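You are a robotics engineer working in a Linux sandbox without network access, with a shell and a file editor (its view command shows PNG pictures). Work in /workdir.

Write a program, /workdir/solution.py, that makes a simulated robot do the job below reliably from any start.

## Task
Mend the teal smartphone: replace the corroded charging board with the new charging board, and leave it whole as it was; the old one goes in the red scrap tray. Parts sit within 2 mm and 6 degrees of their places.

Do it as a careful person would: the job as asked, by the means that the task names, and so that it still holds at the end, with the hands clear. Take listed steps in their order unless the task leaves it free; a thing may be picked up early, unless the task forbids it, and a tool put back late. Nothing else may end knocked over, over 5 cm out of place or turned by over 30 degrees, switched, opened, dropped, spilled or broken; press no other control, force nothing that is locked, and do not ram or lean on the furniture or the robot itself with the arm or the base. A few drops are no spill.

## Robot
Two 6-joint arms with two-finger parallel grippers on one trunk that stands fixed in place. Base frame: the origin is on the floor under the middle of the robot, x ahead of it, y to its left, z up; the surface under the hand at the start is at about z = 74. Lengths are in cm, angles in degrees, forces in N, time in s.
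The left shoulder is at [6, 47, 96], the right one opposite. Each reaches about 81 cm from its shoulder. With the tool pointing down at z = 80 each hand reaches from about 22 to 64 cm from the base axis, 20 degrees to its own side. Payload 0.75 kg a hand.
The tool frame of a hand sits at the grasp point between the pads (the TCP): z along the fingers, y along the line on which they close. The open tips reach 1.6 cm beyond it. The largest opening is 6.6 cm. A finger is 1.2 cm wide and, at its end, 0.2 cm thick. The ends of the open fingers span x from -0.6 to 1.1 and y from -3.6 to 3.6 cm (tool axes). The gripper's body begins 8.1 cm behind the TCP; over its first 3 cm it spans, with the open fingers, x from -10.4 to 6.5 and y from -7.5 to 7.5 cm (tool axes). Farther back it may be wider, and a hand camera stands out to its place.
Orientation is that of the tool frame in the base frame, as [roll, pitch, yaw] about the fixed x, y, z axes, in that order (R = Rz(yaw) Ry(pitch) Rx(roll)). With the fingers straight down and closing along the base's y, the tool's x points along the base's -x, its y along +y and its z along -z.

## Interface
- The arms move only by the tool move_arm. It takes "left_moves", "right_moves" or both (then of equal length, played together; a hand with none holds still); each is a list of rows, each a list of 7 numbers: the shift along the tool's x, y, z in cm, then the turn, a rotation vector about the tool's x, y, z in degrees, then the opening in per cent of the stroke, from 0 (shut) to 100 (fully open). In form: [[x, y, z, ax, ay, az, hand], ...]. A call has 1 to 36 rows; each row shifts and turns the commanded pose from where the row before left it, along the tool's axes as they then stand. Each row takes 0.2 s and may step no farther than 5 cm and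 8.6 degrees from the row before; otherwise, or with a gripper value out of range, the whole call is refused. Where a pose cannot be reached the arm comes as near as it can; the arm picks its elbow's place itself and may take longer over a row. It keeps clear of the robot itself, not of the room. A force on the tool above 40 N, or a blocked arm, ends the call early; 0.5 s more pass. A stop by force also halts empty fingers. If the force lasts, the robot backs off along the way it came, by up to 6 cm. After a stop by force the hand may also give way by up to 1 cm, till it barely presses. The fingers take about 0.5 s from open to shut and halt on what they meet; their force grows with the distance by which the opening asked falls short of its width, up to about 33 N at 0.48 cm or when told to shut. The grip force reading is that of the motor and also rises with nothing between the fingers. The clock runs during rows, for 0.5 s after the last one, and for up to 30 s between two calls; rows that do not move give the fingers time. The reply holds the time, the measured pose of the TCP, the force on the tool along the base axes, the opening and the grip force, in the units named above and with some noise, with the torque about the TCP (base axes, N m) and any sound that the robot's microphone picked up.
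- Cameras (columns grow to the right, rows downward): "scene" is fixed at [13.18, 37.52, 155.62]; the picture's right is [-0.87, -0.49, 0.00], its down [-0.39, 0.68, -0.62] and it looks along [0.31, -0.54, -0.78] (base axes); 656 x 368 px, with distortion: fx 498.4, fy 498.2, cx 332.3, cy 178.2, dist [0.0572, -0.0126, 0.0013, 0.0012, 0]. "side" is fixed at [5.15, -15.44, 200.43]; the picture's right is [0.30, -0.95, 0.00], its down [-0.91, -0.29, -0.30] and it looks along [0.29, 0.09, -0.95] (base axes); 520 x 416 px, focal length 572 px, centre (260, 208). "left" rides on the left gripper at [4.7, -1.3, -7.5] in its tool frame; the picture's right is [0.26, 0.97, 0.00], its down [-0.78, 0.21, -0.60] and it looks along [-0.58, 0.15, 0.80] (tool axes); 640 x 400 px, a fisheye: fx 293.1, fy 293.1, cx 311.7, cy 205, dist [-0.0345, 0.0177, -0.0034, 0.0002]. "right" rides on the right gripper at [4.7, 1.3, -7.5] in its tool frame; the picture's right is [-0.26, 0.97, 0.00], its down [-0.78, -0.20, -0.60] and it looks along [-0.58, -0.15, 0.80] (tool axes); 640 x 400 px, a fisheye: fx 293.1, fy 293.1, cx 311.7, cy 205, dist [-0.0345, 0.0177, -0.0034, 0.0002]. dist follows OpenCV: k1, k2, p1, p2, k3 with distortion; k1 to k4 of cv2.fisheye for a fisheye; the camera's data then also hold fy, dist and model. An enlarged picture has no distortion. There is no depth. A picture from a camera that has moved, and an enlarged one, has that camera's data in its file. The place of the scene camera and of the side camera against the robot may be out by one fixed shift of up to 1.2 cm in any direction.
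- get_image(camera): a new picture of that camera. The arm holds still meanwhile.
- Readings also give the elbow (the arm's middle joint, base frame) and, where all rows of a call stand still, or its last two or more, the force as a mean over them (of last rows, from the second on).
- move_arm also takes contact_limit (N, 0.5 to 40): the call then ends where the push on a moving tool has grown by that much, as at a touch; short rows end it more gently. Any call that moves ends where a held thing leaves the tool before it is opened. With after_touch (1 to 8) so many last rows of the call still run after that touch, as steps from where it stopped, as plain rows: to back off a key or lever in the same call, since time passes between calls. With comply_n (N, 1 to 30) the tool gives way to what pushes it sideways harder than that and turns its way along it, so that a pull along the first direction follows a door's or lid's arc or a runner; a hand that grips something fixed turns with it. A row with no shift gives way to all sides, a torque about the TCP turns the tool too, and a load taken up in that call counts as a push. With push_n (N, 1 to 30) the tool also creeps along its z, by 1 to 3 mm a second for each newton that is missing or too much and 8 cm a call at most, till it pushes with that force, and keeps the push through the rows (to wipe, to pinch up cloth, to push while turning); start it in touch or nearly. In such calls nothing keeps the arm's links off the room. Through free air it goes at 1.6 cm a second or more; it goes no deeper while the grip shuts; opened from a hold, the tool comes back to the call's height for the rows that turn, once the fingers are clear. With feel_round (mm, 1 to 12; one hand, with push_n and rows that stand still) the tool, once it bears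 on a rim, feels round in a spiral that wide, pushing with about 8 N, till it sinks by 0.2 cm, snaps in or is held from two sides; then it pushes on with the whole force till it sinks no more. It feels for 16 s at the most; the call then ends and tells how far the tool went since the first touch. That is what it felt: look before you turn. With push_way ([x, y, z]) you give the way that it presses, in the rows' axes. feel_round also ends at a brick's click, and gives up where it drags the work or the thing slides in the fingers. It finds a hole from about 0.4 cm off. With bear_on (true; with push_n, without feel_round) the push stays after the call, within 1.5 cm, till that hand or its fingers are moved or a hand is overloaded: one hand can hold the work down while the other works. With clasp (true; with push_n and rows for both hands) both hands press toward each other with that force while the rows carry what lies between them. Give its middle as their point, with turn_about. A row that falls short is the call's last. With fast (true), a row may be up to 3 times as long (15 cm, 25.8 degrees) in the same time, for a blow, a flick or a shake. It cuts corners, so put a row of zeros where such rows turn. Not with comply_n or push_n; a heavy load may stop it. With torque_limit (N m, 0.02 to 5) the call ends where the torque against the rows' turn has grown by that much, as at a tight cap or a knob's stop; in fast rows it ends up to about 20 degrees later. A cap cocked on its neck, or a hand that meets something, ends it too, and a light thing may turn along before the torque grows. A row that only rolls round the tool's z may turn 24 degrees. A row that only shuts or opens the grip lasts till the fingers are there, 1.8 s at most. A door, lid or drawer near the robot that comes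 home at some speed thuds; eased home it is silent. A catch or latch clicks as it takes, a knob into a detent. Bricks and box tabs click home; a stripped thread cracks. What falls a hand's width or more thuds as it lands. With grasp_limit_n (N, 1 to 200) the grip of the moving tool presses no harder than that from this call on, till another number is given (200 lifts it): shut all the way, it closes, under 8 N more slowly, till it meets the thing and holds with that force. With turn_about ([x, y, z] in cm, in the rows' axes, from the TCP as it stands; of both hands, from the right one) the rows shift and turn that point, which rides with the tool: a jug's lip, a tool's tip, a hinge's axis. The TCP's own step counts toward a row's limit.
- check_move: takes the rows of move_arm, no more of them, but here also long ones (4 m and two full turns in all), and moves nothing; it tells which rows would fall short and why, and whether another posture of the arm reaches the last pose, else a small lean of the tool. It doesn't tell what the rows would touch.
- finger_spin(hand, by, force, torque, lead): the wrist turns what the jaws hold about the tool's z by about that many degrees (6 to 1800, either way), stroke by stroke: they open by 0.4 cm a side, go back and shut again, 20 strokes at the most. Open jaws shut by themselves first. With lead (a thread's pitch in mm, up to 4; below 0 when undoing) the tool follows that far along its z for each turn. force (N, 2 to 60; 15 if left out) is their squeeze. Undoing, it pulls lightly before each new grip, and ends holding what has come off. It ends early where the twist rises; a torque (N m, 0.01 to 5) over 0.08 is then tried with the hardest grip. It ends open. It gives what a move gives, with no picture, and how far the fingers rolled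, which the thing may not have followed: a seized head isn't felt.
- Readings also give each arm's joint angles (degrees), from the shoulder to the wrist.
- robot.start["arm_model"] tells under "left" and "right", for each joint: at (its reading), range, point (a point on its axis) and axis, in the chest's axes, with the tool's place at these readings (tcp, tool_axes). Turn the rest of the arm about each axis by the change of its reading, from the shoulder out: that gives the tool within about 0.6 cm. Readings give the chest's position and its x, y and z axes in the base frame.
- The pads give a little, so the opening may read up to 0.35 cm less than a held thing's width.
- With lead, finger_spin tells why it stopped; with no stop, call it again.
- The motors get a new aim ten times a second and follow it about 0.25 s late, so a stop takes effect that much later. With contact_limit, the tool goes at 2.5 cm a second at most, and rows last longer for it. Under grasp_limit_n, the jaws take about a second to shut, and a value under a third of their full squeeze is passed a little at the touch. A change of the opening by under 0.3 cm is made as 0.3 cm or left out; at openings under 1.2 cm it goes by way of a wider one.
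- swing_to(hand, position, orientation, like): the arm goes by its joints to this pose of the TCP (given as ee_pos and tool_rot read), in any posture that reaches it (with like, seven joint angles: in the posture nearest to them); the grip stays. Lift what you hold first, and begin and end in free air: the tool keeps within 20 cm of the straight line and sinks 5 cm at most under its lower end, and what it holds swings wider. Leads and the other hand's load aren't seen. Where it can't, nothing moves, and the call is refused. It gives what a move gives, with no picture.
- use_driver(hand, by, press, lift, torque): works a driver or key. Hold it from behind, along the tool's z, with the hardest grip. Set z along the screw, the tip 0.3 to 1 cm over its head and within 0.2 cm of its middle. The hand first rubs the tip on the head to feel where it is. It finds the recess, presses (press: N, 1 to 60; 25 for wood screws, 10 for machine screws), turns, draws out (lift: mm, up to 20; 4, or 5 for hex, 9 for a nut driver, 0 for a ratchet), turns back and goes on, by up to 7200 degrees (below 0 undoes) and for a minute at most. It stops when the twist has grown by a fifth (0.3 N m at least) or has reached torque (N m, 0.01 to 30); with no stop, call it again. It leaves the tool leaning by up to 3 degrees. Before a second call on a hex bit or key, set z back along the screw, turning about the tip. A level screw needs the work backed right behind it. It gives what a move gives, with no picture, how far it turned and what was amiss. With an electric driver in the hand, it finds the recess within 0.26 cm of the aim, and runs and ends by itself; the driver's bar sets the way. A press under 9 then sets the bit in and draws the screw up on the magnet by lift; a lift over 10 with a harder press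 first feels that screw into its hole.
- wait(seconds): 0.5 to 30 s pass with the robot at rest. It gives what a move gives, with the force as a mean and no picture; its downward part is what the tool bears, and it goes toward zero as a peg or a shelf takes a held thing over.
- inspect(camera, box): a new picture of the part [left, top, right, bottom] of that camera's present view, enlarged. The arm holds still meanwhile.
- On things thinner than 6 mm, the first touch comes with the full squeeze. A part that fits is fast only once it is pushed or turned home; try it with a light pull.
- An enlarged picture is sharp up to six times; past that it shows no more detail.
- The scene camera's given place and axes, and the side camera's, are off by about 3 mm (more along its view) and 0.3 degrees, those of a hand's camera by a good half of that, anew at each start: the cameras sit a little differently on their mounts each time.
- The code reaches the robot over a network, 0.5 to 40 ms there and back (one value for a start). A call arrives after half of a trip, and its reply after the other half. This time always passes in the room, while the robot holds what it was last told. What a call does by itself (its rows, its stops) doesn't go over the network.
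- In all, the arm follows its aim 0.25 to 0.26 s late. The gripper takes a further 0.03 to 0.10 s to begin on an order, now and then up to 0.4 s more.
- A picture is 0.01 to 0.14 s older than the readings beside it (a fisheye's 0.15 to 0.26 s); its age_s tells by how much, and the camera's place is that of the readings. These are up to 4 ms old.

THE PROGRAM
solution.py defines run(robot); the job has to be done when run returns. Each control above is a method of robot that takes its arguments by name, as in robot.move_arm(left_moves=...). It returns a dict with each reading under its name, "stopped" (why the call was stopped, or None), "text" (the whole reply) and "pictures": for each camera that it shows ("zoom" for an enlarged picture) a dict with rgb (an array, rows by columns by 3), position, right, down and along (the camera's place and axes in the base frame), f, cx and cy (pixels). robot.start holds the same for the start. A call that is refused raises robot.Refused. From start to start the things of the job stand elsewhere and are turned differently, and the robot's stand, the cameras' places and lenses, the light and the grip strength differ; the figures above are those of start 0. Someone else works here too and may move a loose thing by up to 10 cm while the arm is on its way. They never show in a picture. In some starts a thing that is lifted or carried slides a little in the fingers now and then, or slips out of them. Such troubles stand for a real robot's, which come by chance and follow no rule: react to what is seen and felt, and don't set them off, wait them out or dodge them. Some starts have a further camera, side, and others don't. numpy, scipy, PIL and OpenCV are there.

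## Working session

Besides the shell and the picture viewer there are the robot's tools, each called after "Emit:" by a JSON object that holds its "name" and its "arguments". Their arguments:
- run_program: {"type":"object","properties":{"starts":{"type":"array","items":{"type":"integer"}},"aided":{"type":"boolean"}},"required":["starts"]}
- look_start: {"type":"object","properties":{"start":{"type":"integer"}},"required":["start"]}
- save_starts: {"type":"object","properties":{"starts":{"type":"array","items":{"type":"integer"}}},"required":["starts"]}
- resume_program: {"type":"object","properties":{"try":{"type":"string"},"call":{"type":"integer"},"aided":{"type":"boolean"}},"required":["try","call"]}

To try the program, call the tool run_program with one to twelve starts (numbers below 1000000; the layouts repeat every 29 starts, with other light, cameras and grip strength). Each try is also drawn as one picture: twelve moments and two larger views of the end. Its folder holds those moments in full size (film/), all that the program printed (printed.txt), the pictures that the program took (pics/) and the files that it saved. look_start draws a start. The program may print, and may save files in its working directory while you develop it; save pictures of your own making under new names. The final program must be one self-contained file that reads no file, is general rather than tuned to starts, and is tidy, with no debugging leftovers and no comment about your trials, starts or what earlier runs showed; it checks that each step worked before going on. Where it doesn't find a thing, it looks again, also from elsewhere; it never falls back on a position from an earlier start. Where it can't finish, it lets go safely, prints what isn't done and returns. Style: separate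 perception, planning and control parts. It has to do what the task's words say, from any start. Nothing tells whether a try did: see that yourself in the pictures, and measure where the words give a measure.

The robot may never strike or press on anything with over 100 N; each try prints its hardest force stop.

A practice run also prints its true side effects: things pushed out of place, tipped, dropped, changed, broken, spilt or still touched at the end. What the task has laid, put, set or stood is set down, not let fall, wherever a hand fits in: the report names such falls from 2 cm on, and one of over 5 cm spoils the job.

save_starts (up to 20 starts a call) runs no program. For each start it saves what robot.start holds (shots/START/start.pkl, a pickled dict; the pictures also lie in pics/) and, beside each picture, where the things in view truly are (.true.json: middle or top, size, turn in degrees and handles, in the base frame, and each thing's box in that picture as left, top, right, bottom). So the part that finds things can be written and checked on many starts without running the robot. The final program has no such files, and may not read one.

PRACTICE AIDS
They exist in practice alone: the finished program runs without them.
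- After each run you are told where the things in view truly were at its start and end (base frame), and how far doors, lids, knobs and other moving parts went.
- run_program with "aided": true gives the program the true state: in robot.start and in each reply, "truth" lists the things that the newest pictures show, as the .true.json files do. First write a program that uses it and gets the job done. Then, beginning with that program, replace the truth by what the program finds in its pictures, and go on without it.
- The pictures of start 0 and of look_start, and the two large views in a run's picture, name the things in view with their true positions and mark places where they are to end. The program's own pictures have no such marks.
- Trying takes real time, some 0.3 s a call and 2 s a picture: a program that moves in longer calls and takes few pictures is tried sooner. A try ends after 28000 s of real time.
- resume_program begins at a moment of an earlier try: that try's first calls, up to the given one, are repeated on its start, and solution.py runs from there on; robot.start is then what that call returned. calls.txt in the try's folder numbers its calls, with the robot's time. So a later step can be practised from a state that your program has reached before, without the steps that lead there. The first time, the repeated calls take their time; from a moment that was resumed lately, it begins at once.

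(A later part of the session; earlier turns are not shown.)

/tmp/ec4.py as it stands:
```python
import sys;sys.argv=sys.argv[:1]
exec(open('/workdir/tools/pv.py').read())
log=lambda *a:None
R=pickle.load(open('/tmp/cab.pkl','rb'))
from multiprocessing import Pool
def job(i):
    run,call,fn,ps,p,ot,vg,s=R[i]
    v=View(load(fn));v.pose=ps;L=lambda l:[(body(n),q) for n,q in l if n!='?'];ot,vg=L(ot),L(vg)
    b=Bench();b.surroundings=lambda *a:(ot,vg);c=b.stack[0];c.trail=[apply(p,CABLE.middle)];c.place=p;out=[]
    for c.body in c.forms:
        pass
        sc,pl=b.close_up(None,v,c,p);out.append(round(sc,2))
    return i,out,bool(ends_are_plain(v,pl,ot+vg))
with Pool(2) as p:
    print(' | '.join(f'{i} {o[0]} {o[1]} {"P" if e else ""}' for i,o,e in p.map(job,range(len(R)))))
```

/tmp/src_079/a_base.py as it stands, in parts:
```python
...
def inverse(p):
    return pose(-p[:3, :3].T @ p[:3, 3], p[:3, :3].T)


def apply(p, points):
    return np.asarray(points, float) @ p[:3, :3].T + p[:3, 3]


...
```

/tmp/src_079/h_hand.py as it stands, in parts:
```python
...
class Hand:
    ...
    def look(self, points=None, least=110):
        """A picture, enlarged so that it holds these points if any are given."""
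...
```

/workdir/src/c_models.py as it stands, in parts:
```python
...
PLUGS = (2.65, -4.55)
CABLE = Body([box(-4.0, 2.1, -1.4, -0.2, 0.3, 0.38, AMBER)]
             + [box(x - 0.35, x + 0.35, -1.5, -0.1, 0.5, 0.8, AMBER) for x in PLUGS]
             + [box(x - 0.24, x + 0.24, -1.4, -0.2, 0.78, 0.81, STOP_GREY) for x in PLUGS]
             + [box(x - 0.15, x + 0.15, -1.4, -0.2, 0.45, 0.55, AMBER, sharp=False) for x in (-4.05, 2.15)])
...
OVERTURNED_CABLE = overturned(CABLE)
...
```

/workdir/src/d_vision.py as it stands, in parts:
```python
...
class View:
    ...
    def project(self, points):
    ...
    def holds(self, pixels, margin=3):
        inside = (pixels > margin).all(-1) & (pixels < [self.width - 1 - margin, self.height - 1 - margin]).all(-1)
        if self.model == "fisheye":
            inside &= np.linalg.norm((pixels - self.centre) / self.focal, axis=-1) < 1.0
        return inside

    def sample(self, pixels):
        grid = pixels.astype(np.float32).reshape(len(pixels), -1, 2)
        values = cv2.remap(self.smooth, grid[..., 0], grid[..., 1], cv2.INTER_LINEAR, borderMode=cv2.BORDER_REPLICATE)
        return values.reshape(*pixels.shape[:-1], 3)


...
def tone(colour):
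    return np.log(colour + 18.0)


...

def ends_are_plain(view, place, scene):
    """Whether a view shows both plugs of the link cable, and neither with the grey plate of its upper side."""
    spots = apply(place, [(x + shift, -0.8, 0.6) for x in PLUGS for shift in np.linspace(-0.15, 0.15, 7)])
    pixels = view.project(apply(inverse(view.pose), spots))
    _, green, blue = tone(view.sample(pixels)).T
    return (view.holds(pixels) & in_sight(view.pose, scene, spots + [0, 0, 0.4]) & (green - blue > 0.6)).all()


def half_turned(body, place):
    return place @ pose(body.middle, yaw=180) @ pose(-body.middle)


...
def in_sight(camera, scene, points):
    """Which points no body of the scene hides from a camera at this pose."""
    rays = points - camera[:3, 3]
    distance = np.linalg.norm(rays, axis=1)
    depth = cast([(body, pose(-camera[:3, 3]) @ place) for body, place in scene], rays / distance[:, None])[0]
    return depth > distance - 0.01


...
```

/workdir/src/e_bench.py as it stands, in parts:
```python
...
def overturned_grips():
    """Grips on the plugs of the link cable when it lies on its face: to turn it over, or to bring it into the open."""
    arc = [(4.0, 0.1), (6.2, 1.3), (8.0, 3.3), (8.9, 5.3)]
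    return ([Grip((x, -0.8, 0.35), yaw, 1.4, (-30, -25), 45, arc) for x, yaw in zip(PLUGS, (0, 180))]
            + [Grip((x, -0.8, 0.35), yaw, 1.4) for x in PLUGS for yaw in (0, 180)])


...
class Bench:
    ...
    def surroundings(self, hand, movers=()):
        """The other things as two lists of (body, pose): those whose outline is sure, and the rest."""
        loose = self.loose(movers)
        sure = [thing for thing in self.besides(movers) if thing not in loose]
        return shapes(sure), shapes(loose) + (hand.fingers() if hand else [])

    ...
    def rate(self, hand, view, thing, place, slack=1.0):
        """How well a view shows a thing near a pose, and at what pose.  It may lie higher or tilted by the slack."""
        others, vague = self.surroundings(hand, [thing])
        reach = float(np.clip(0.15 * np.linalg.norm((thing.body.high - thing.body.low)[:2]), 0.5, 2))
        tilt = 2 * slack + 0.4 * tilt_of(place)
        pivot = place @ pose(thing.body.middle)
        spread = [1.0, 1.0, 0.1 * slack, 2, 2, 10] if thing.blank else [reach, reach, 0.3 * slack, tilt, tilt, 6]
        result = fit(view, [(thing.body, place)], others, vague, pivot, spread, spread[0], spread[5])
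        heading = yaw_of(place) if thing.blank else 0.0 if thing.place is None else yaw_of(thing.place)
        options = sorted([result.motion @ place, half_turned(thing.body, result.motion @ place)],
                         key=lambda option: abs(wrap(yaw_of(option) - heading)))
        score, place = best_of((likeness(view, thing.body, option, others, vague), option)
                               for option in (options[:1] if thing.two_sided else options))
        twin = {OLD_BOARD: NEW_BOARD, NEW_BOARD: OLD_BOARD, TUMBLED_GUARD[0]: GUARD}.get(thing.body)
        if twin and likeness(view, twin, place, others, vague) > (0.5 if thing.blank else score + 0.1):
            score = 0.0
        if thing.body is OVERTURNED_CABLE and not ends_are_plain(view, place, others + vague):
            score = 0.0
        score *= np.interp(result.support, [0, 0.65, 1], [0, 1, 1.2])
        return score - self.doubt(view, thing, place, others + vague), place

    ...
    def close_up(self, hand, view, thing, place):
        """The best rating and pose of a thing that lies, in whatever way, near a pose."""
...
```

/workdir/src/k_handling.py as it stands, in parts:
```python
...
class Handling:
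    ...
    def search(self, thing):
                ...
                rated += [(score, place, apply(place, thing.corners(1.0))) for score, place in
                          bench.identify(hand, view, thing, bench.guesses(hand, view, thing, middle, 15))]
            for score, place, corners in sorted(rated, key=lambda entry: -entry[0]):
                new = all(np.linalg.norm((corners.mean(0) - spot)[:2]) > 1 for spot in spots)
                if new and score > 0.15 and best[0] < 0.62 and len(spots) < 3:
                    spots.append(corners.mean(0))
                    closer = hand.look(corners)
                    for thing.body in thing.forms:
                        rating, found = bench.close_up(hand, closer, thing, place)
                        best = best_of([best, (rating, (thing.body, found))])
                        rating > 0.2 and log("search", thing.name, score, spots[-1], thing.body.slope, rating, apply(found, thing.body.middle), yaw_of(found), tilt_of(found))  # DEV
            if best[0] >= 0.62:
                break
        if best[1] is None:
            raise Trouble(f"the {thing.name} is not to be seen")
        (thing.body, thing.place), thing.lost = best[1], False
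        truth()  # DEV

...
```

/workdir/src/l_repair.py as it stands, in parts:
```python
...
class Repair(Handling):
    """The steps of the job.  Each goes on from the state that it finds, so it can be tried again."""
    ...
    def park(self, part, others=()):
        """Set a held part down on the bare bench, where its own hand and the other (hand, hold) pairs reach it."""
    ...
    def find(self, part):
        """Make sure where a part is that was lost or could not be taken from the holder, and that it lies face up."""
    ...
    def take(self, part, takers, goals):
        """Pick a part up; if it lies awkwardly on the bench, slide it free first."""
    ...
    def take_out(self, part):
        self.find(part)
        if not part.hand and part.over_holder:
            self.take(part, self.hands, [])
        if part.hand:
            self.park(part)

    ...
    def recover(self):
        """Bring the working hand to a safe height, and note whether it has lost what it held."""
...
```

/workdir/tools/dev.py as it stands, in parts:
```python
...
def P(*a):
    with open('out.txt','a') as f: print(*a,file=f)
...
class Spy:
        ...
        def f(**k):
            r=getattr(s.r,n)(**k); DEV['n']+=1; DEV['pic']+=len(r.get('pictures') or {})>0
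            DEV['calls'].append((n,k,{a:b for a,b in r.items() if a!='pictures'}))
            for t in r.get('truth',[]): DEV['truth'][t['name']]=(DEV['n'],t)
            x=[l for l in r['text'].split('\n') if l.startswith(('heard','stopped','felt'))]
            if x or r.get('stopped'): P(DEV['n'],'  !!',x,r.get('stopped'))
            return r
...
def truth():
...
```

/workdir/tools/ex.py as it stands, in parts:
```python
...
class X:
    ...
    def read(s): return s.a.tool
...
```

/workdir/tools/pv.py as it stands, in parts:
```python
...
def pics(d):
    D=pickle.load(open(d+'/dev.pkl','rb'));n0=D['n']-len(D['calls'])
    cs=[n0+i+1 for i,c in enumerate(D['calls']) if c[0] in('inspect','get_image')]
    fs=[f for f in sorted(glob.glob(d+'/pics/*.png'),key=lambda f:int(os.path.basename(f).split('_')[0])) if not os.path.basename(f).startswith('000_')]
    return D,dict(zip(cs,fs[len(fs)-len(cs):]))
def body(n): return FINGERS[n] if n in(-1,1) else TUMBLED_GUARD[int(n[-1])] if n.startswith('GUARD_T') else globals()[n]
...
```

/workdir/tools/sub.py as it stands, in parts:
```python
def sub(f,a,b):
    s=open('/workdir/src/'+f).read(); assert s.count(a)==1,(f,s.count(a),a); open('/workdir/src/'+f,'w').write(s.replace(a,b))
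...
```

Emit:
{"name": "run_program", "arguments": {"starts": [2121,2122,2123,2124], "aided": true}}

```text
start 2121: the program ran to its end; ended at 376 s after 271 calls; force stops 0; side effects: none; picture: runs/080_start2121/film.png
truly, at the start (base frame, cm): new charging board middle [38.0, 8.0, 75.3], turned -90.0 degrees; smartphone frame middle [43.8, -4.5, 76.0], turned -90.0 degrees; teal back cover middle [43.8, -4.5, 76.3], turned -90.0 degrees; scrap top [30.1, 4.9, 74.4], turned 100.0 degrees; display module middle [40.5, -31.2, 75.3], turned -90.0 degrees; round loudspeaker middle [51.0, -31.2, 75.4], turned -90.0 degrees; red scrap tray middle [30.1, 4.9, 75.1], turned 100.0 degrees; earpiece capsule middle [40.5, -37.3, 75.3], turned -90.0 degrees; white torch lamp middle [40.5, -42.0, 75.4], turned -90.0 degrees; grey chassis middle [53.0, -39.0, 75.7], turned -90.0 degrees; smartphone leaflet middle [70.7, -6.4, 87.3], turned -85.0 degrees; rubber keypad middle [40.5, -48.0, 75.4], turned -90.0 degrees; front housing middle [53.0, -48.0, 75.6], turned -90.0 degrees
truly, at the end (base frame, cm): new charging board middle [38.0, 8.0, 75.3], turned -90.0 degrees; white battery middle [31.3, -24.7, 74.2], turned -89.0 degrees; square loudspeaker middle [55.8, -24.9, 74.4], turned -90.0 degrees; charging coil middle [33.0, -32.0, 74.3], turned -89.0 degrees; smartphone frame middle [43.8, -4.5, 76.0], turned -90.0 degrees; amber link cable middle [28.6, -32.6, 74.2], turned -180.0 degrees; connector guard middle [26.7, -23.1, 74.2], turned 1.0 degrees; teal back cover middle [25.2, -10.1, 74.5], turned 0.0 degrees; corroded charging board middle [38.8, -4.5, 75.9], turned -90.0 degrees; scrap top [30.1, 4.9, 74.4], turned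 100.0 degrees; display module middle [40.5, -31.2, 75.3], turned -90.0 degrees; earpiece capsule middle [40.5, -37.3, 75.3], turned -90.0 degrees; rubber keypad middle [40.5, -48.0, 75.4], turned -90.0 degrees; round loudspeaker middle [51.0, -31.2, 75.4], turned -90.0 degrees; grey chassis middle [53.0, -39.0, 75.7], turned -90.0 degrees; red scrap tray middle [30.1, 4.9, 75.1], turned 100.0 degrees
Trying again: the right arm stopped in row 4 (right hand): the held thing left the tool; the commanded pose is now the measured one.
Trying again: the link cable is not where it was.

start 2122: the program ran to its end; ended at 333 s after 256 calls; force stops 0; side effects: none; picture: runs/080_start2122/film.png
truly, at the start (base frame, cm): new charging board middle [43.0, 8.0, 75.3], turned -90.0 degrees; smartphone frame middle [48.8, -4.5, 76.0], turned -90.0 degrees; teal back cover middle [48.8, -4.5, 76.3], turned -90.0 degrees; scrap top [53.5, 9.5, 74.4], turned -90.0 degrees; display module middle [45.5, -31.2, 75.3], turned -90.0 degrees; red scrap tray middle [53.5, 9.5, 75.1], turned -90.0 degrees; earpiece capsule middle [45.5, -37.3, 75.3], turned -90.0 degrees; round loudspeaker middle [56.0, -31.2, 75.4], turned -90.0 degrees; white torch lamp middle [45.5, -42.0, 75.4], turned -90.0 degrees
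truly, at the end (base frame, cm): new charging board middle [43.0, 8.0, 75.3], turned -90.0 degrees; white battery middle [31.7, 0.4, 74.2], turned -89.0 degrees; square loudspeaker middle [37.7, -21.2, 74.4], turned -89.0 degrees; charging coil middle [36.7, -15.5, 74.3], turned -89.0 degrees; smartphone frame middle [48.8, -4.5, 76.0], turned -90.0 degrees; amber link cable middle [34.5, -23.3, 74.2], turned -179.0 degrees; connector guard middle [32.7, -18.0, 74.2], turned 2.0 degrees; teal back cover middle [31.7, -7.6, 74.5], turned -89.0 degrees; corroded charging board middle [43.8, -4.5, 75.9], turned -90.0 degrees; scrap top [53.5, 9.5, 74.4], turned -90.0 degrees; display module middle [45.5, -31.2, 75.3], turned -90.0 degrees; round loudspeaker middle [56.0, -31.2, 75.4], turned -90.0 degrees; white torch lamp middle [45.5, -42.0, 75.4], turned -90.0 degrees; rubber keypad middle [45.5, -48.0, 75.4], turned -90.0 degrees; grey chassis middle [58.0, -39.0, 75.7], turned -90.0 degrees; red scrap tray middle [53.5, 9.5, 75.1], turned -90.0 degrees

start 2123: the program ran to its end; ended at 281 s after 208 calls; force stops 0; side effects: none; picture: runs/080_start2123/film.png
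truly, at the start (base frame, cm): new charging board middle [43.0, 18.0, 75.3], turned -90.0 degrees; smartphone frame middle [48.8, 5.5, 76.0], turned -90.0 degrees; teal back cover middle [48.8, 5.5, 76.3], turned -90.0 degrees; scrap top [53.5, 19.5, 74.4], turned -90.0 degrees; red scrap tray middle [53.5, 19.5, 75.1], turned -90.0 degrees; display module middle [45.5, -21.2, 75.3], turned -90.0 degrees; earpiece capsule middle [45.5, -27.3, 75.3], turned -90.0 degrees; smartphone leaflet middle [74.3, 4.4, 87.3], turned -89.0 degrees; white torch lamp middle [45.5, -32.0, 75.4], turned -90.0 degrees; round loudspeaker middle [56.0, -21.2, 75.4], turned -90.0 degrees
truly, at the end (base frame, cm): new charging board middle [43.0, 18.0, 75.3], turned -90.0 degrees; white battery middle [36.7, 18.1, 74.2], turned -89.0 degrees; square loudspeaker middle [37.1, 5.7, 74.4], turned -90.0 degrees; charging coil middle [28.9, -5.0, 74.3], turned -90.0 degrees; smartphone frame middle [48.8, 5.5, 76.0], turned -90.0 degrees; amber link cable middle [29.7, 21.9, 74.2], turned -88.0 degrees; connector guard middle [37.3, 10.9, 74.2], turned 1.0 degrees; teal back cover middle [29.8, 5.6, 74.5], turned 0.0 degrees; corroded charging board middle [43.8, 5.5, 75.9], turned -90.0 degrees; scrap top [53.5, 19.5, 74.4], turned -90.0 degrees; rubber keypad middle [45.5, -38.0, 75.4], turned -90.0 degrees; white torch lamp middle [45.5, -32.0, 75.4], turned -90.0 degrees; earpiece capsule middle [45.5, -27.3, 75.3], turned -90.0 degrees; red scrap tray middle [53.5, 19.5, 75.1], turned -90.0 degrees; display module middle [45.5, -21.2, 75.3], turned -90.0 degrees; front housing middle [58.0, -38.0, 75.6], turned -90.0 degrees
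Trying again: the link cable is not where it was.

start 2124: the program ran to its end; ended at 348 s after 262 calls; force stops 0; side effects: none; picture: runs/080_start2124/film.png
truly, at the start (base frame, cm): new charging board middle [38.0, 8.0, 75.3], turned -90.0 degrees; smartphone frame middle [43.8, -4.5, 76.0], turned -90.0 degrees; teal back cover middle [43.8, -4.5, 76.3], turned -90.0 degrees; scrap top [48.5, 9.5, 74.4], turned -90.0 degrees; red scrap tray middle [48.5, 9.5, 75.1], turned -90.0 degrees; display module middle [40.5, -31.2, 75.3], turned -90.0 degrees; earpiece capsule middle [40.5, -37.3, 75.3], turned -90.0 degrees; round loudspeaker middle [51.0, -31.2, 75.4], turned -90.0 degrees; white torch lamp middle [40.5, -42.0, 75.4], turned -90.0 degrees; grey chassis middle [53.0, -39.0, 75.7], turned -90.0 degrees; smartphone leaflet middle [72.4, -6.9, 87.3], turned -88.0 degrees
truly, at the end (base frame, cm): new charging board middle [38.0, 8.0, 75.3], turned -90.0 degrees; white battery middle [27.2, -2.0, 74.2], turned -89.0 degrees; square loudspeaker middle [30.0, -25.2, 74.4], turned -89.0 degrees; charging coil middle [30.0, 3.9, 74.3], turned 0.0 degrees; smartphone frame middle [43.8, -4.5, 76.0], turned -90.0 degrees; amber link cable middle [33.9, -37.3, 74.2], turned -179.0 degrees; connector guard middle [32.9, -25.4, 74.2], turned 1.0 degrees; teal back cover middle [29.0, -12.2, 74.5], turned 2.0 degrees; corroded charging board middle [38.8, -4.5, 75.9], turned -90.0 degrees; scrap top [48.5, 9.5, 74.4], turned -90.0 degrees; display module middle [40.5, -31.2, 75.3], turned -90.0 degrees; earpiece capsule middle [40.5, -37.3, 75.3], turned -90.0 degrees; white torch lamp middle [40.5, -42.0, 75.4], turned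 -90.0 degrees; round loudspeaker middle [51.0, -31.2, 75.4], turned -90.0 degrees; rubber keypad middle [40.5, -48.0, 75.4], turned -90.0 degrees; grey chassis middle [53.0, -39.0, 75.7], turned -90.0 degrees
Trying again: the right arm stopped in row 9 (right hand): the held thing left the tool; the commanded pose is now the measured one.
```

```bash
cd /workdir && for s in 2121 2122 2123 2124; do echo "#### $s"; awk '/--- flipping/{p=1} p' runs/080_start$s/out.txt | grep -v "resembles\|misfit\|fit#\| lift \|spot check\| pick \| touch \|eased" | sed 's/   T .*\(cable[^|]*\).*/   T \1/; s/link cable/cable/; s/  */ /g' | grep -v "^ T [^c]\|^ T co" | cut -c1-125 | head -48; done
```

```text
#### 2121
--- flipping
262 close up 0.99 [-14.27 -27.44 -0.95] yaw -89.3 1.07
262 TROUBLE the cable is not where it was
269 search cable 0.88 [-15.57 -27.86 -1.15] None 1.09 [-15.56 -27.86 -1.11] -89.74 0.88
 T cable -15.2,-28.1,-1.2 y-90 t0 z-1.4
--- after False
END call 271 real 508
#### 2122
--- flipping
228 grip -30 0 1.4 [0.02 0.06 0.01] | r tip [-15.79 -8.31 -0.29] F [8. 6. 0.] gap 1.28 off [-1.2 0.2]
229 spot cable [-15. -20.25 -1.15] -90.0 2
238 tip over [-0.01 -0.41 -0.32] | r tip [-15.01 -24.05 5.38] F [-7. -8. 12.] gap 1.28 off [1.3 0.2]
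241 rolled [ 0.06 3.42 -0.48] | r tip [-14.94 -20.22 5.23] F [ -8. -12. 9.] gap 1.35 off [ 1.1 -0. ]
242 rolled [ 0.03 5.78 -1.72] | r tip [-14.97 -17.86 3.99] F [-8. -9. 8.] gap 1.35 off [0.9 0.3]
243 rolled [-0.04 7.31 -4.09] | r tip [-15.04 -16.33 1.62] F [ -9. -14. 5.] gap 1.35 off [0.4 0.3]
244 rolled [-0.03 8.14 -6.05] | r tip [-15.03 -15.49 -0.35] F [ -9. -15. 6.] gap 1.35 off [0.4 0.2]
 T cable -14.3,-18.8,-1.2 y-89 t180 z-1.4
--- flipped
254 search cable 0.75 [-14.39 -17.7 -0.83] None 0.78 [-14.04 -17.9 -1.25] -89.57 0.69
--- after False
END call 256 real 455
#### 2123
--- flipping
199 close up 0.76 [-17.89 18.11 -1.88] yaw 1.6 0.48
199 TROUBLE the cable is not where it was
206 search cable 0.91 [-18.79 16.69 -1.14] None 1.04 [-18.82 16.68 -1.01] 1.21 0.26
 T cable -19.1,16.4,-1.2 y2 t0 z-1.4
--- after False
END call 208 real 390
#### 2124
--- flipping
238 grip -30 0 1.4 [ 0.22 -0.05 0.24] | r tip [-10.95 -16.04 -0.54] F [9. 5. 0.] gap 1.29 off [-1. 0.2]
240 spot cable [-10.25 -27.5 -1.15] -90.0 2
250 tip over [-0.16 -0.99 -0.39] | r tip [-10.41 -31.67 5.06] F [-7. -9. 12.] gap 1.29 off [1.3 0.1]
253 !! ['stopped in row 9 (right hand): the held thing left the tool; the commanded pose is now the measured one'] stopped in
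253 TROUBLE the right arm stopped in row 9 (right hand): the held thing left the tool; the commanded pose is now the measured
260 search cable 0.97 [ -9.99 -32.56 -1.14] None 1.08 [-10.07 -32.46 -0.9 ] -89.91 1.43
 T cable -9.9,-32.8,-1.2 y-89 t0 z-1.4
--- after False
END call 262 real 470
```

```bash
cd /workdir && grep -a "^25[0-6]" runs/080_start2122/out.txt | cut -c1-150; python3 - <<'EOF'
import sys;sys.argv=sys.argv[:1]
exec(open('/workdir/tools/pv.py').read())
D,F=pics('/workdir/runs/080_start2122');print([c for c in F if c>225])
ks=[(k,f['movers'][0][0],round(f['support'],2)) for k,f in enumerate(D['fits']) if f['call']==254];print(ks)
D,F=pics('/workdir/runs/080_start2124');print([c for c in F if c>225])
EOF
```

```text
254 search link cable 0.75 [-14.39 -17.7   -0.83] None 0.78 [-14.04 -17.9   -1.25] -89.57 0.69
[227, 233, 248, 252, 254, 256]
[(195, 'CABLE', 0.44), (196, 'CABLE', 0.62), (197, 'CABLE', 0.03), (198, 'CABLE', 0.02), (199, 'CABLE', 0.47), (200, 'CABLE', 0.09), (201, 'CABLE', 0.04), (202, 'CABLE', 0.06), (203, 'CABLE', 0.04), (204, 'CABLE', 0.02), (205, 'OVERTURNED_CABLE', 0.59), (206, 'OVERTURNED_CABLE', 0.54), (207, 'OVERTURNED_CABLE', 0.05), (208, 'OVERTURNED_CABLE', 0.55), (209, 'OVERTURNED_CABLE', 0.53), (210, 'OVERTURNED_CABLE', 0.04)]
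[226, 230, 237, 244, 258, 260, 262]
```

```bash
cd /workdir && python3 tools/pv.py 080_start2122 233 252 254 f196 f205 256
```

```text
(no output)
```

View /workdir/view/a.png

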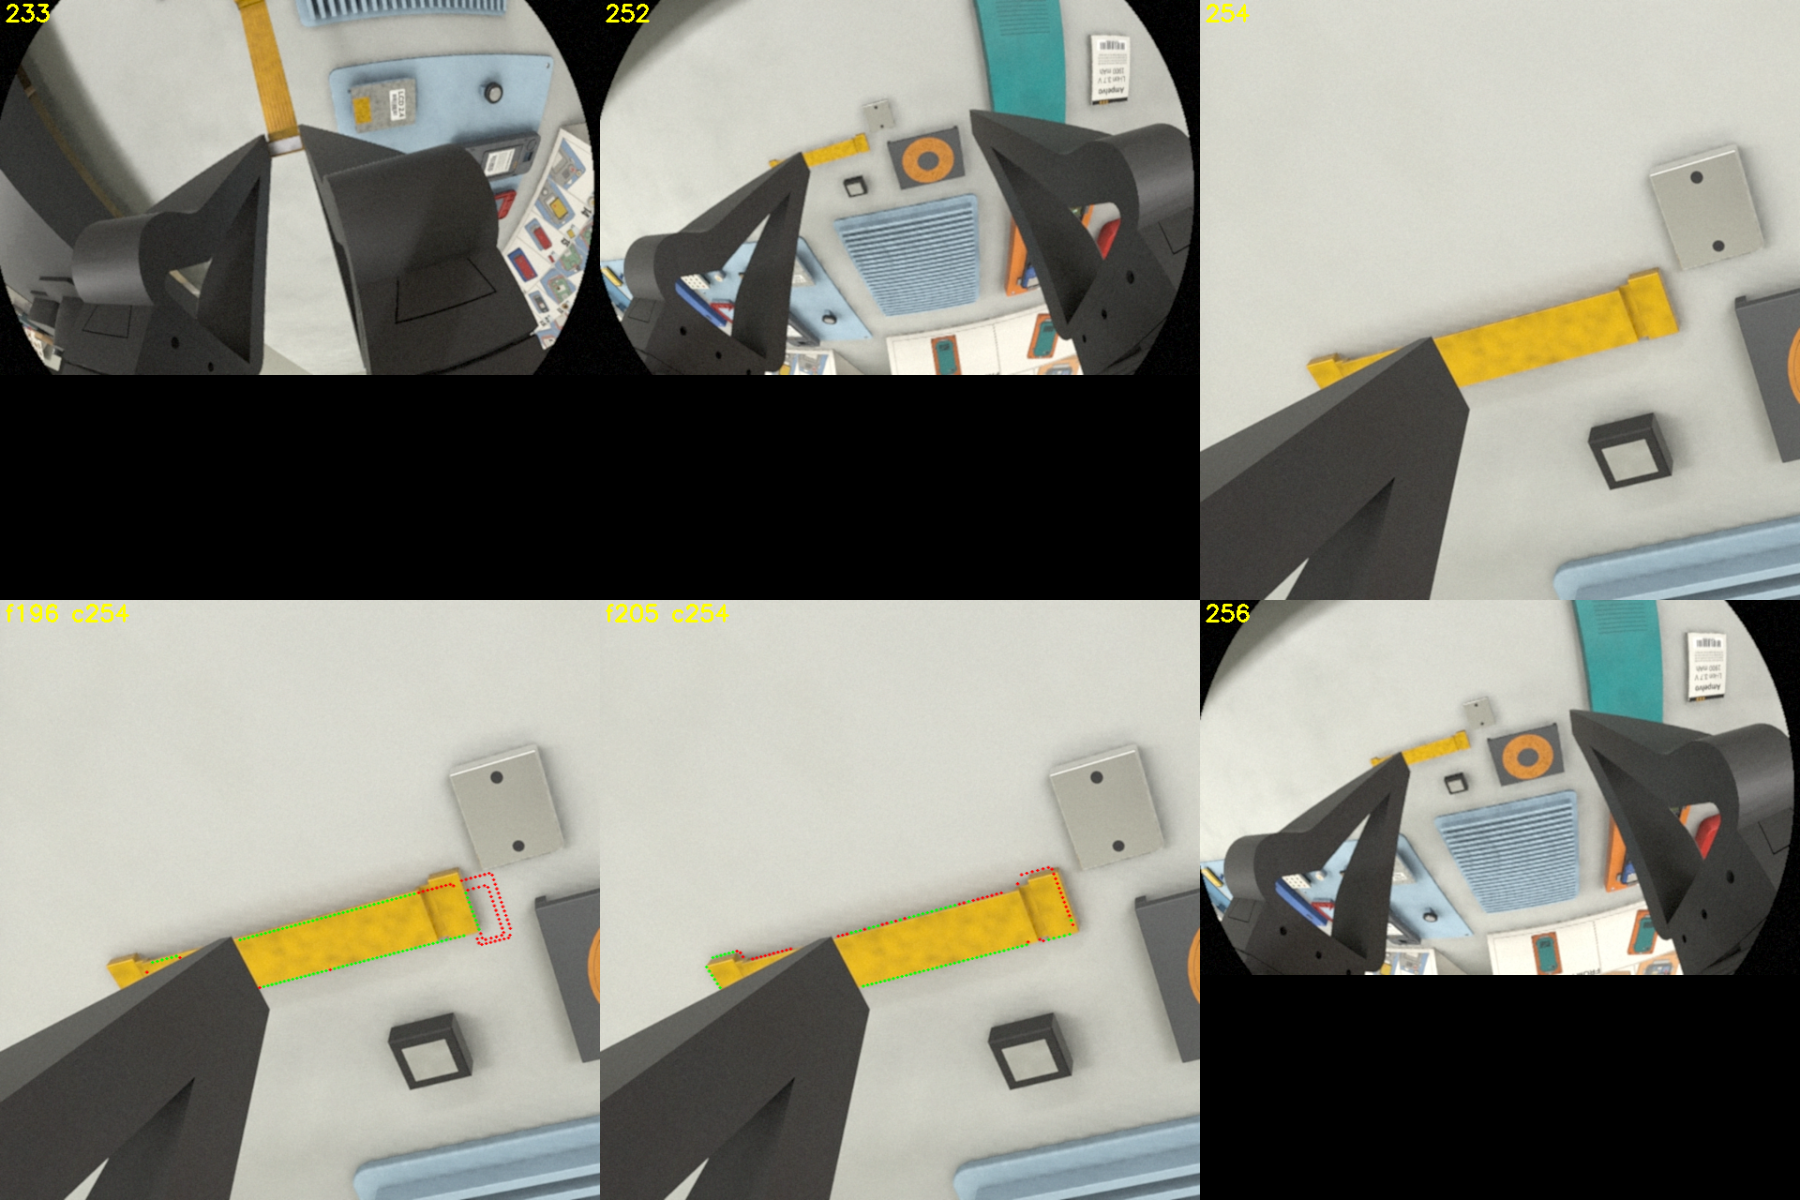

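```bash
cd /workdir && cat > /tmp/e.py <<'EOF'
exec(open('tools/sub.py').read())
s=open('src/d_vision.py').read();a=s.index('def ends_are_plain');b=s.index('def half_turned')
s=s[:a]+'''def cable_side(view, body, place, scene):
    """How surely a view shows the link cable lying as this body does: only face up do its plugs show grey plates."""
    spots = apply(place, [(x + shift, -0.8, body.high[2] - 0.1) for x in PLUGS for shift in np.linspace(-0.15, 0.15, 7)])
    pixels = view.project(apply(inverse(view.pose), spots))
    if not (view.holds(pixels) & in_sight(view.pose, scene, spots + [0, 0, 0.4])).all():
        return 0.55 if body is CABLE else 0.4
    _, green, blue = tone(view.sample(pixels)).T
    amber = (green - blue > 0.6).reshape(2, -1).all(1)
    return float(amber.all()) if body is OVERTURNED_CABLE else 1 - 0.45 * amber.sum()


'''+s[b:]
s=s.replace('''    spots = apply(place, [(x + shift, -0.8, body.high[2] - 0.1) for x in PLUGS for shift in np.linspace(-0.15, 0.15, 7)])
''','''    level = 0.8 if body is CABLE else 0.6
    spots = apply(place, [(x + shift, -0.8, level) for x in PLUGS for shift in np.linspace(-0.15, 0.15, 7)])
''')
open('src/d_vision.py','w').write(s)
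sub('e_bench.py','''        if thing.body is OVERTURNED_CABLE and not ends_are_plain(view, place, others + vague):
            score = 0.0
''','')
sub('k_handling.py','''                        rating, found = bench.close_up(hand, closer, thing, place)
''','''                        rating, found = bench.close_up(hand, closer, thing, place)
                        if CABLE in thing.forms:
                            rating *= cable_side(closer, thing.body, found, sum(bench.surroundings(hand, [thing]), []))
''')
sub('k_handling.py','spots[-1], thing.body.slope, rating','spots[-1], thing.body.slope, thing.tumbled, rating')
EOF
python3 /tmp/e.py; python3 - <<'EOF'
s=open('/tmp/ec4.py').read()
s=s.replace("out.append(round(sc,2))","out.append(f'{sc:.2f}*{cable_side(v,c.body,pl,ot+vg):.2f}')").replace("bool(ends_are_plain(v,pl,ot+vg))","0").replace("range(len(R))","[0,1,4,7,10,11,12,13,15,21,29,30,31,32,33,34,35,38,43,45,46,50,51,52,54]")
open('/tmp/ec4.py','w').write(s)
EOF
time python3 /tmp/ec4.py
cat > tools/hook_over.py <<'EOF'
import copy
def flip(self,cable):
    if not cable.hand:
        self.find(cable) if cable.lost else None
    twin=copy.copy(CABLE);cable.forms[twin]=overturned_grips();cable.body=twin;P('--- flipping')
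    try:
        for _ in range(4):
            try:
                self.take(cable,[],[]);self.park(cable)
            except Trouble as t:
                P('hook trouble',t);self.recover()
            if cable.lost: break
    finally:
        del cable.forms[twin];cable.body=CABLE;cable.lost=True
    self.active.look();truth();P('--- flipped')
def after(self,cable):
    self.take_out(cable);self.active.look();truth();P('--- after',cable.tumbled)
_steps=Repair.steps
def steps(self):
    c=self.bench.stack[0]
    return _steps(self)[:7]+2*[('flip',lambda:flip(self,c),()),('back',lambda:after(self,c),())]
Repair.steps=steps
EOF
echo '{"hook":"hook_over.py","stop":11}' > dev.json; tools/mk.sh
```

```text
0 1.00*1.00 0.85*0.00  | 1 1.00*1.00 0.76*0.00  | 4 0.33*1.00 0.85*0.00  | 7 0.94*1.00 0.79*0.00  | 10 0.65*0.55 0.51*0.00  | 11 0.95*0.55 0.86*0.40  | 12 0.46*1.00 0.24*0.00  | 13 0.37*1.00 0.09*0.40  | 15 0.52*1.00 0.13*0.00  | 21 0.64*1.00 0.23*0.00  | 29 0.45*0.55 0.58*0.00  | 30 0.40*0.55 0.69*1.00  | 31 0.41*0.55 0.71*1.00  | 32 0.49*0.10 0.78*1.00  | 33 0.60*0.55 0.96*1.00  | 34 0.61*0.55 0.75*0.40  | 35 0.43*0.55 0.70*1.00  | 38 0.31*0.55 0.63*1.00  | 43 0.25*1.00 0.60*1.00  | 45 0.62*1.00 0.32*0.00  | 46 0.49*1.00 0.13*0.00  | 50 0.80*1.00 0.60*0.00  | 51 0.61*0.55 0.42*0.40  | 52 0.80*1.00 0.68*0.00  | 54 0.68*1.00 0.69*0.00 
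real	1m2.863s
user	1m59.658s
sys	0m0.703s
```

Emit:
{"name": "run_program", "arguments": {"starts": [2125,2126,2127,2128,2129,2130], "aided": true}}

```text
start 2125: the program ran to its end; ended at 648 s after 493 calls; force stops 2, the hardest at 40 N; side effects: none; picture: runs/081_start2125/film.png
truly, at the start (base frame, cm): new charging board middle [43.0, -2.0, 75.3], turned -90.0 degrees; smartphone frame middle [48.8, -14.5, 76.0], turned -90.0 degrees; teal back cover middle [48.8, -14.5, 76.3], turned -90.0 degrees; scrap top [53.5, -0.5, 74.4], turned -90.0 degrees; display module middle [45.5, -41.2, 75.3], turned -90.0 degrees; earpiece capsule middle [45.5, -47.3, 75.3], turned -90.0 degrees; round loudspeaker middle [56.0, -41.2, 75.4], turned -90.0 degrees; white torch lamp middle [45.5, -52.0, 75.4], turned -90.0 degrees; smartphone leaflet middle [72.3, -15.0, 87.3], turned -93.0 degrees; grey chassis middle [58.0, -49.0, 75.7], turned -90.0 degrees; red scrap tray middle [53.5, -0.5, 75.1], turned -90.0 degrees; rubber keypad middle [45.5, -58.0, 75.4], turned -90.0 degrees
truly, at the end (base frame, cm): new charging board middle [43.0, -2.0, 75.3], turned -90.0 degrees; white battery middle [35.7, -22.4, 74.2], turned -89.0 degrees; square loudspeaker middle [32.8, -4.3, 74.4], turned -90.0 degrees; charging coil middle [36.5, -6.6, 74.3], turned -90.0 degrees; smartphone frame middle [48.8, -14.5, 76.0], turned -90.0 degrees; amber link cable middle [37.0, -30.9, 74.2], turned -180.0 degrees; connector guard middle [30.9, -21.0, 74.2], turned 1.0 degrees; teal back cover middle [31.7, -14.5, 74.5], turned -89.0 degrees; corroded charging board middle [43.8, -14.5, 75.9], turned -90.0 degrees; scrap top [53.5, -0.5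, 74.4], turned -90.0 degrees; display module middle [45.5, -41.2, 75.3], turned -90.0 degrees; earpiece capsule middle [45.5, -47.3, 75.3], turned -90.0 degrees; round loudspeaker middle [56.0, -41.2, 75.4], turned -90.0 degrees; rubber keypad middle [45.5, -58.0, 75.4], turned -90.0 degrees; grey chassis middle [58.0, -49.0, 75.7], turned -90.0 degrees; front housing middle [58.0, -58.0, 75.6], turned -90.0 degrees
Trying again: the fingers do not come down beside the link cable.
Trying again: the right arm stopped in row 1 (right hand): the force on the tool passed its limit at 40 N (the readings are from after the stop); the commanded pose is now the measured one.
Trying again: the fingers do not come down beside the link cable.
Trying again: the fingers do not come down beside the link cable.
Trying again: the fingers do not come down beside the link cable.
Trying again: the right arm stopped in row 3 (right hand): the force on the tool passed its limit at 40 N (the readings are from after the stop); the commanded pose is now the measured one.
Trying again: the fingers do not come down beside the link cable.
Trying again: the fingers do not come down beside the link cable.
FAILED Trouble('the link cable is not where it was')

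start 2126: the program ran to its end; ended at 795 s after 587 calls; force stops 0; side effects: none; picture: runs/081_start2126/film.png
truly, at the start (base frame, cm): new charging board middle [43.0, 8.0, 75.3], turned -90.0 degrees; smartphone frame middle [48.8, -4.5, 76.0], turned -90.0 degrees; teal back cover middle [48.8, -4.5, 76.3], turned -90.0 degrees; scrap top [53.5, 9.5, 74.4], turned -90.0 degrees; red scrap tray middle [53.5, 9.5, 75.1], turned -90.0 degrees; display module middle [45.5, -31.2, 75.3], turned -90.0 degrees; earpiece capsule middle [45.5, -37.3, 75.3], turned -90.0 degrees; round loudspeaker middle [56.0, -31.2, 75.4], turned -90.0 degrees; white torch lamp middle [45.5, -42.0, 75.4], turned -90.0 degrees
truly, at the end (base frame, cm): new charging board middle [43.0, 8.0, 75.3], turned -90.0 degrees; white battery middle [31.3, 0.1, 74.2], turned -90.0 degrees; square loudspeaker middle [36.9, -29.3, 74.4], turned -90.0 degrees; charging coil middle [36.6, -15.8, 74.3], turned -90.0 degrees; smartphone frame middle [48.8, -4.5, 76.0], turned -90.0 degrees; amber link cable middle [33.7, -27.1, 74.2], turned 176.0 degrees; connector guard middle [32.8, -18.2, 74.2], turned 0.0 degrees; teal back cover middle [31.6, -7.9, 74.5], turned -90.0 degrees; scrap top [53.5, 9.5, 74.4], turned -90.0 degrees; display module middle [45.5, -31.2, 75.3], turned -90.0 degrees; earpiece capsule middle [45.5, -37.3, 75.3], turned -90.0 degrees; white torch lamp middle [45.5, -42.0, 75.4], turned -90.0 degrees; rubber keypad middle [45.5, -48.0, 75.4], turned -90.0 degrees; round loudspeaker middle [56.0, -31.2, 75.4], turned -90.0 degrees; grey chassis middle [58.0, -39.0, 75.7], turned -90.0 degrees; front housing middle [58.0, -48.0, 75.6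], turned -90.0 degrees
Trying again: the fingers do not come down beside the link cable.
Trying again: the fingers do not come down beside the link cable.
Trying again: the fingers do not come down beside the link cable.
Trying again: the fingers do not come down beside the link cable.
Trying again: the fingers do not come down beside the link cable.
Trying again: the fingers do not come down beside the link cable.
Trying again: the fingers do not come down beside the link cable.
Trying again: the fingers do not come down beside the link cable.

start 2127: the program ran to its end; ended at 1800 s after 688 calls; force stops 3, the hardest at 49 N; side effects: none; picture: runs/081_start2127/film.png
truly, at the start (base frame, cm): new charging board middle [43.0, 8.0, 75.3], turned -90.0 degrees; smartphone frame middle [48.8, -4.5, 76.0], turned -90.0 degrees; teal back cover middle [48.8, -4.5, 76.3], turned -90.0 degrees; scrap top [53.5, 9.5, 74.4], turned -90.0 degrees; red scrap tray middle [53.5, 9.5, 75.1], turned -90.0 degrees; display module middle [45.5, -31.2, 75.3], turned -90.0 degrees; earpiece capsule middle [45.5, -37.3, 75.3], turned -90.0 degrees; round loudspeaker middle [56.0, -31.2, 75.4], turned -90.0 degrees; white torch lamp middle [45.5, -42.0, 75.4], turned -90.0 degrees
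truly, at the end (base frame, cm): new charging board middle [43.0, 8.0, 75.3], turned -90.0 degrees; square loudspeaker middle [37.4, -21.7, 74.4], turned -92.0 degrees; charging coil middle [36.4, -16.2, 74.3], turned -92.0 degrees; smartphone frame middle [48.8, -4.5, 76.0], turned -90.0 degrees; amber link cable middle [37.9, -25.7, 74.2], turned 53.0 degrees; teal back cover middle [32.1, -8.4, 74.5], turned -91.0 degrees; scrap top [53.5, 9.5, 74.4], turned -90.0 degrees; round loudspeaker middle [56.0, -31.2, 75.4], turned -90.0 degrees; grey chassis middle [58.0, -39.0, 75.7], turned -90.0 degrees; display module middle [45.5, -31.2, 75.3], turned -90.0 degrees; front housing middle [58.0, -48.0, 75.6], turned -90.0 degrees; earpiece capsule middle [45.5, -37.3, 75.3], turned -90.0 degrees; white torch lamp middle [45.5, -42.0, 75.4], turned -90.0 degrees; rubber keypad middle [45.5, -48.0, 75.4], turned -90.0 degrees; smartphone leaflet middle [76.4, -7.0, 87.3], turned -95.0 degrees; keypad phone leaflet middle [79.4, -58.0, 87.3], turned -90.0 degrees
Trying again: the link cable is not where it was.
Trying again: the right arm stopped in row 3 (right hand): the force on the tool passed its limit at 40 N (the readings are from after the stop); the commanded pose is now the measured one.
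Trying again: the right arm stopped in row 3 (right hand): the force on the tool passed its limit at 40 N (the readings are from after the stop); the commanded pose is now the measured one.
Trying again: the right arm stopped in row 3 (right hand): the force on the tool passed its limit at 49 N (the readings are from after the stop); the commanded pose is now the measured one.
Trying again: the link cable is not where it was.
Trying again: the link cable is not where it was.
Trying again: the fingers did not close well on the link cable.
Trying again: the link cable is not where it was.
Trying again: the link cable is not where it was.
Trying again: the link cable is not where it was.
Trying again: the link cable is not where it was.
Trying again: the link cable is not where it was.
Trying again: the link cable is not where it was.

start 2128: the program ran to its end; ended at 607 s after 481 calls; force stops 5, the hardest at 49 N; side effects: none; picture: runs/081_start2128/film.png
truly, at the start (base frame, cm): new charging board middle [43.0, 8.0, 75.3], turned -90.0 degrees; smartphone frame middle [48.8, -4.5, 76.0], turned -90.0 degrees; teal back cover middle [48.8, -4.5, 76.3], turned -90.0 degrees; scrap top [52.9, 8.0, 74.4], turned 126.0 degrees; red scrap tray middle [52.9, 8.0, 75.1], turned 126.0 degrees; display module middle [45.5, -31.2, 75.3], turned -90.0 degrees
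truly, at the end (base frame, cm): new charging board middle [43.0, 8.0, 75.3], turned -90.0 degrees; white battery middle [32.0, -0.1, 74.2], turned -90.0 degrees; square loudspeaker middle [37.3, -21.5, 74.4], turned -89.0 degrees; charging coil middle [36.4, -15.9, 74.3], turned -90.0 degrees; smartphone frame middle [48.8, -4.5, 76.0], turned -90.0 degrees; amber link cable middle [32.9, -24.9, 74.2], turned -179.0 degrees; connector guard middle [32.2, -18.2, 74.2], turned 0.0 degrees; teal back cover middle [32.0, -7.9, 74.5], turned -90.0 degrees; corroded charging board middle [43.8, -4.5, 75.9], turned -90.0 degrees; scrap top [52.9, 8.0, 74.4], turned 126.0 degrees; display module middle [45.5, -31.2, 75.3], turned -90.0 degrees; earpiece capsule middle [45.5, -37.3, 75.3], turned -90.0 degrees; white torch lamp middle [45.5, -42.0, 75.4], turned -90.0 degrees; rubber keypad middle [45.5, -48.0, 75.4], turned -90.0 degrees; round loudspeaker middle [56.0, -31.2, 75.4], turned -90.0 degrees; grey chassis middle [58.0, -39.0, 75.7], turned -90.0 degrees
Trying again: the fingers do not come down beside the link cable.
Trying again: the right arm stopped in row 3 (right hand): the force on the tool passed its limit at 49 N (the readings are from after the stop); the commanded pose is now the measured one.
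Trying again: the right arm stopped in row 3 (right hand): the force on the tool passed its limit at 40 N (the readings are from after the stop); the commanded pose is now the measured one.
Trying again: the fingers do not come down beside the link cable.
Trying again: the right arm stopped in row 3 (right hand): the force on the tool passed its limit at 41 N (the readings are from after the stop); the commanded pose is now the measured one.
Trying again: the fingers do not come down beside the link cable.
Trying again: the right arm stopped in row 3 (right hand): the force on the tool passed its limit at 40 N (the readings are from after the stop); the commanded pose is now the measured one.
Trying again: the fingers do not come down beside the link cable.
FAILED Trouble('the right arm stopped in row 2 (right hand): the force on the tool passed its limit at 40 N (the readings are from after the stop); the commanded pose is now the measured one')

start 2129: the program ran to its end; ended at 592 s after 461 calls; force stops 0; side effects: none; picture: runs/081_start2129/film.png
truly, at the start (base frame, cm): new charging board middle [43.0, 18.0, 75.3], turned -90.0 degrees; smartphone frame middle [48.8, 5.5, 76.0], turned -90.0 degrees; teal back cover middle [48.8, 5.5, 76.3], turned -90.0 degrees; scrap top [53.5, 19.5, 74.4], turned -90.0 degrees; red scrap tray middle [53.5, 19.5, 75.1], turned -90.0 degrees; display module middle [45.5, -21.2, 75.3], turned -90.0 degrees; earpiece capsule middle [45.5, -27.3, 75.3], turned -90.0 degrees; smartphone leaflet middle [70.3, 3.8, 87.3], turned -91.0 degrees; round loudspeaker middle [56.0, -21.2, 75.4], turned -90.0 degrees
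truly, at the end (base frame, cm): new charging board middle [43.0, 18.0, 75.3], turned -90.0 degrees; white battery middle [31.0, 15.9, 74.2], turned -89.0 degrees; square loudspeaker middle [36.7, 1.3, 74.4], turned -90.0 degrees; charging coil middle [28.8, -4.9, 74.3], turned -90.0 degrees; smartphone frame middle [48.8, 5.5, 76.0], turned -90.0 degrees; amber link cable middle [37.3, 16.0, 74.2], turned 2.0 degrees; connector guard middle [37.0, 5.7, 74.2], turned 0.0 degrees; teal back cover middle [29.6, 5.4, 74.5], turned 0.0 degrees; corroded charging board middle [43.8, 5.5, 75.9], turned -90.0 degrees; scrap top [53.5, 19.5, 74.4], turned -90.0 degrees; red scrap tray middle [53.5, 19.5, 75.1], turned -90.0 degrees; rubber keypad middle [45.5, -38.0, 75.4], turned -90.0 degrees; white torch lamp middle [45.5, -32.0, 75.4], turned -90.0 degrees; earpiece capsule middle [45.5, -27.3, 75.3], turned -90.0 degrees; display module middle [45.5, -21.2, 75.3], turned -90.0 degrees; front housing middle [58.0, -38.0, 75.6], turned -90.0 degrees
Trying again: the fingers do not come down beside the link cable.
Trying again: the fingers do not come down beside the link cable.
Trying again: the fingers do not come down beside the link cable.
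Trying again: the fingers do not come down beside the link cable.
Trying again: the fingers do not come down beside the link cable.
Trying again: the fingers do not come down beside the link cable.
Trying again: the fingers do not come down beside the link cable.
Trying again: the fingers do not come down beside the link cable.
FAILED Trouble('the link cable is not where it was')

start 2130: the program ran to its end; ended at 740 s after 644 calls; force stops 0; side effects: none; picture: runs/081_start2130/film.png
truly, at the start (base frame, cm): new charging board middle [38.0, 13.0, 75.3], turned -90.0 degrees; smartphone frame middle [43.8, 0.5, 76.0], turned -90.0 degrees; teal back cover middle [43.8, 0.5, 76.3], turned -90.0 degrees; scrap top [28.0, 9.1, 74.4], turned 33.0 degrees; red scrap tray middle [28.0, 9.1, 75.1], turned 33.0 degrees; display module middle [40.5, -26.2, 75.3], turned -90.0 degrees; round loudspeaker middle [51.0, -26.2, 75.4], turned -90.0 degrees; earpiece capsule middle [40.5, -32.3, 75.3], turned -90.0 degrees; white torch lamp middle [40.5, -37.0, 75.4], turned -90.0 degrees; grey chassis middle [53.0, -34.0, 75.7], turned -90.0 degrees; smartphone leaflet middle [71.2, -6.0, 87.3], turned -84.0 degrees; rubber keypad middle [40.5, -43.0, 75.4], turned -90.0 degrees
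truly, at the end (base frame, cm): 
Trying again: the fingers did not close well on the charging coil.
Trying again: the fingers do not come down beside the link cable.
Trying again: the fingers do not come down beside the link cable.
Trying again: the fingers do not come down beside the link cable.
Trying again: the fingers do not come down beside the link cable.
Trying again: the fingers do not come down beside the link cable.
Trying again: the fingers do not come down beside the link cable.
Trying again: the fingers do not come down beside the link cable.
Trying again: the fingers do not come down beside the link cable.
FAILED Trouble('the fingers do not come down beside the link cable')
```

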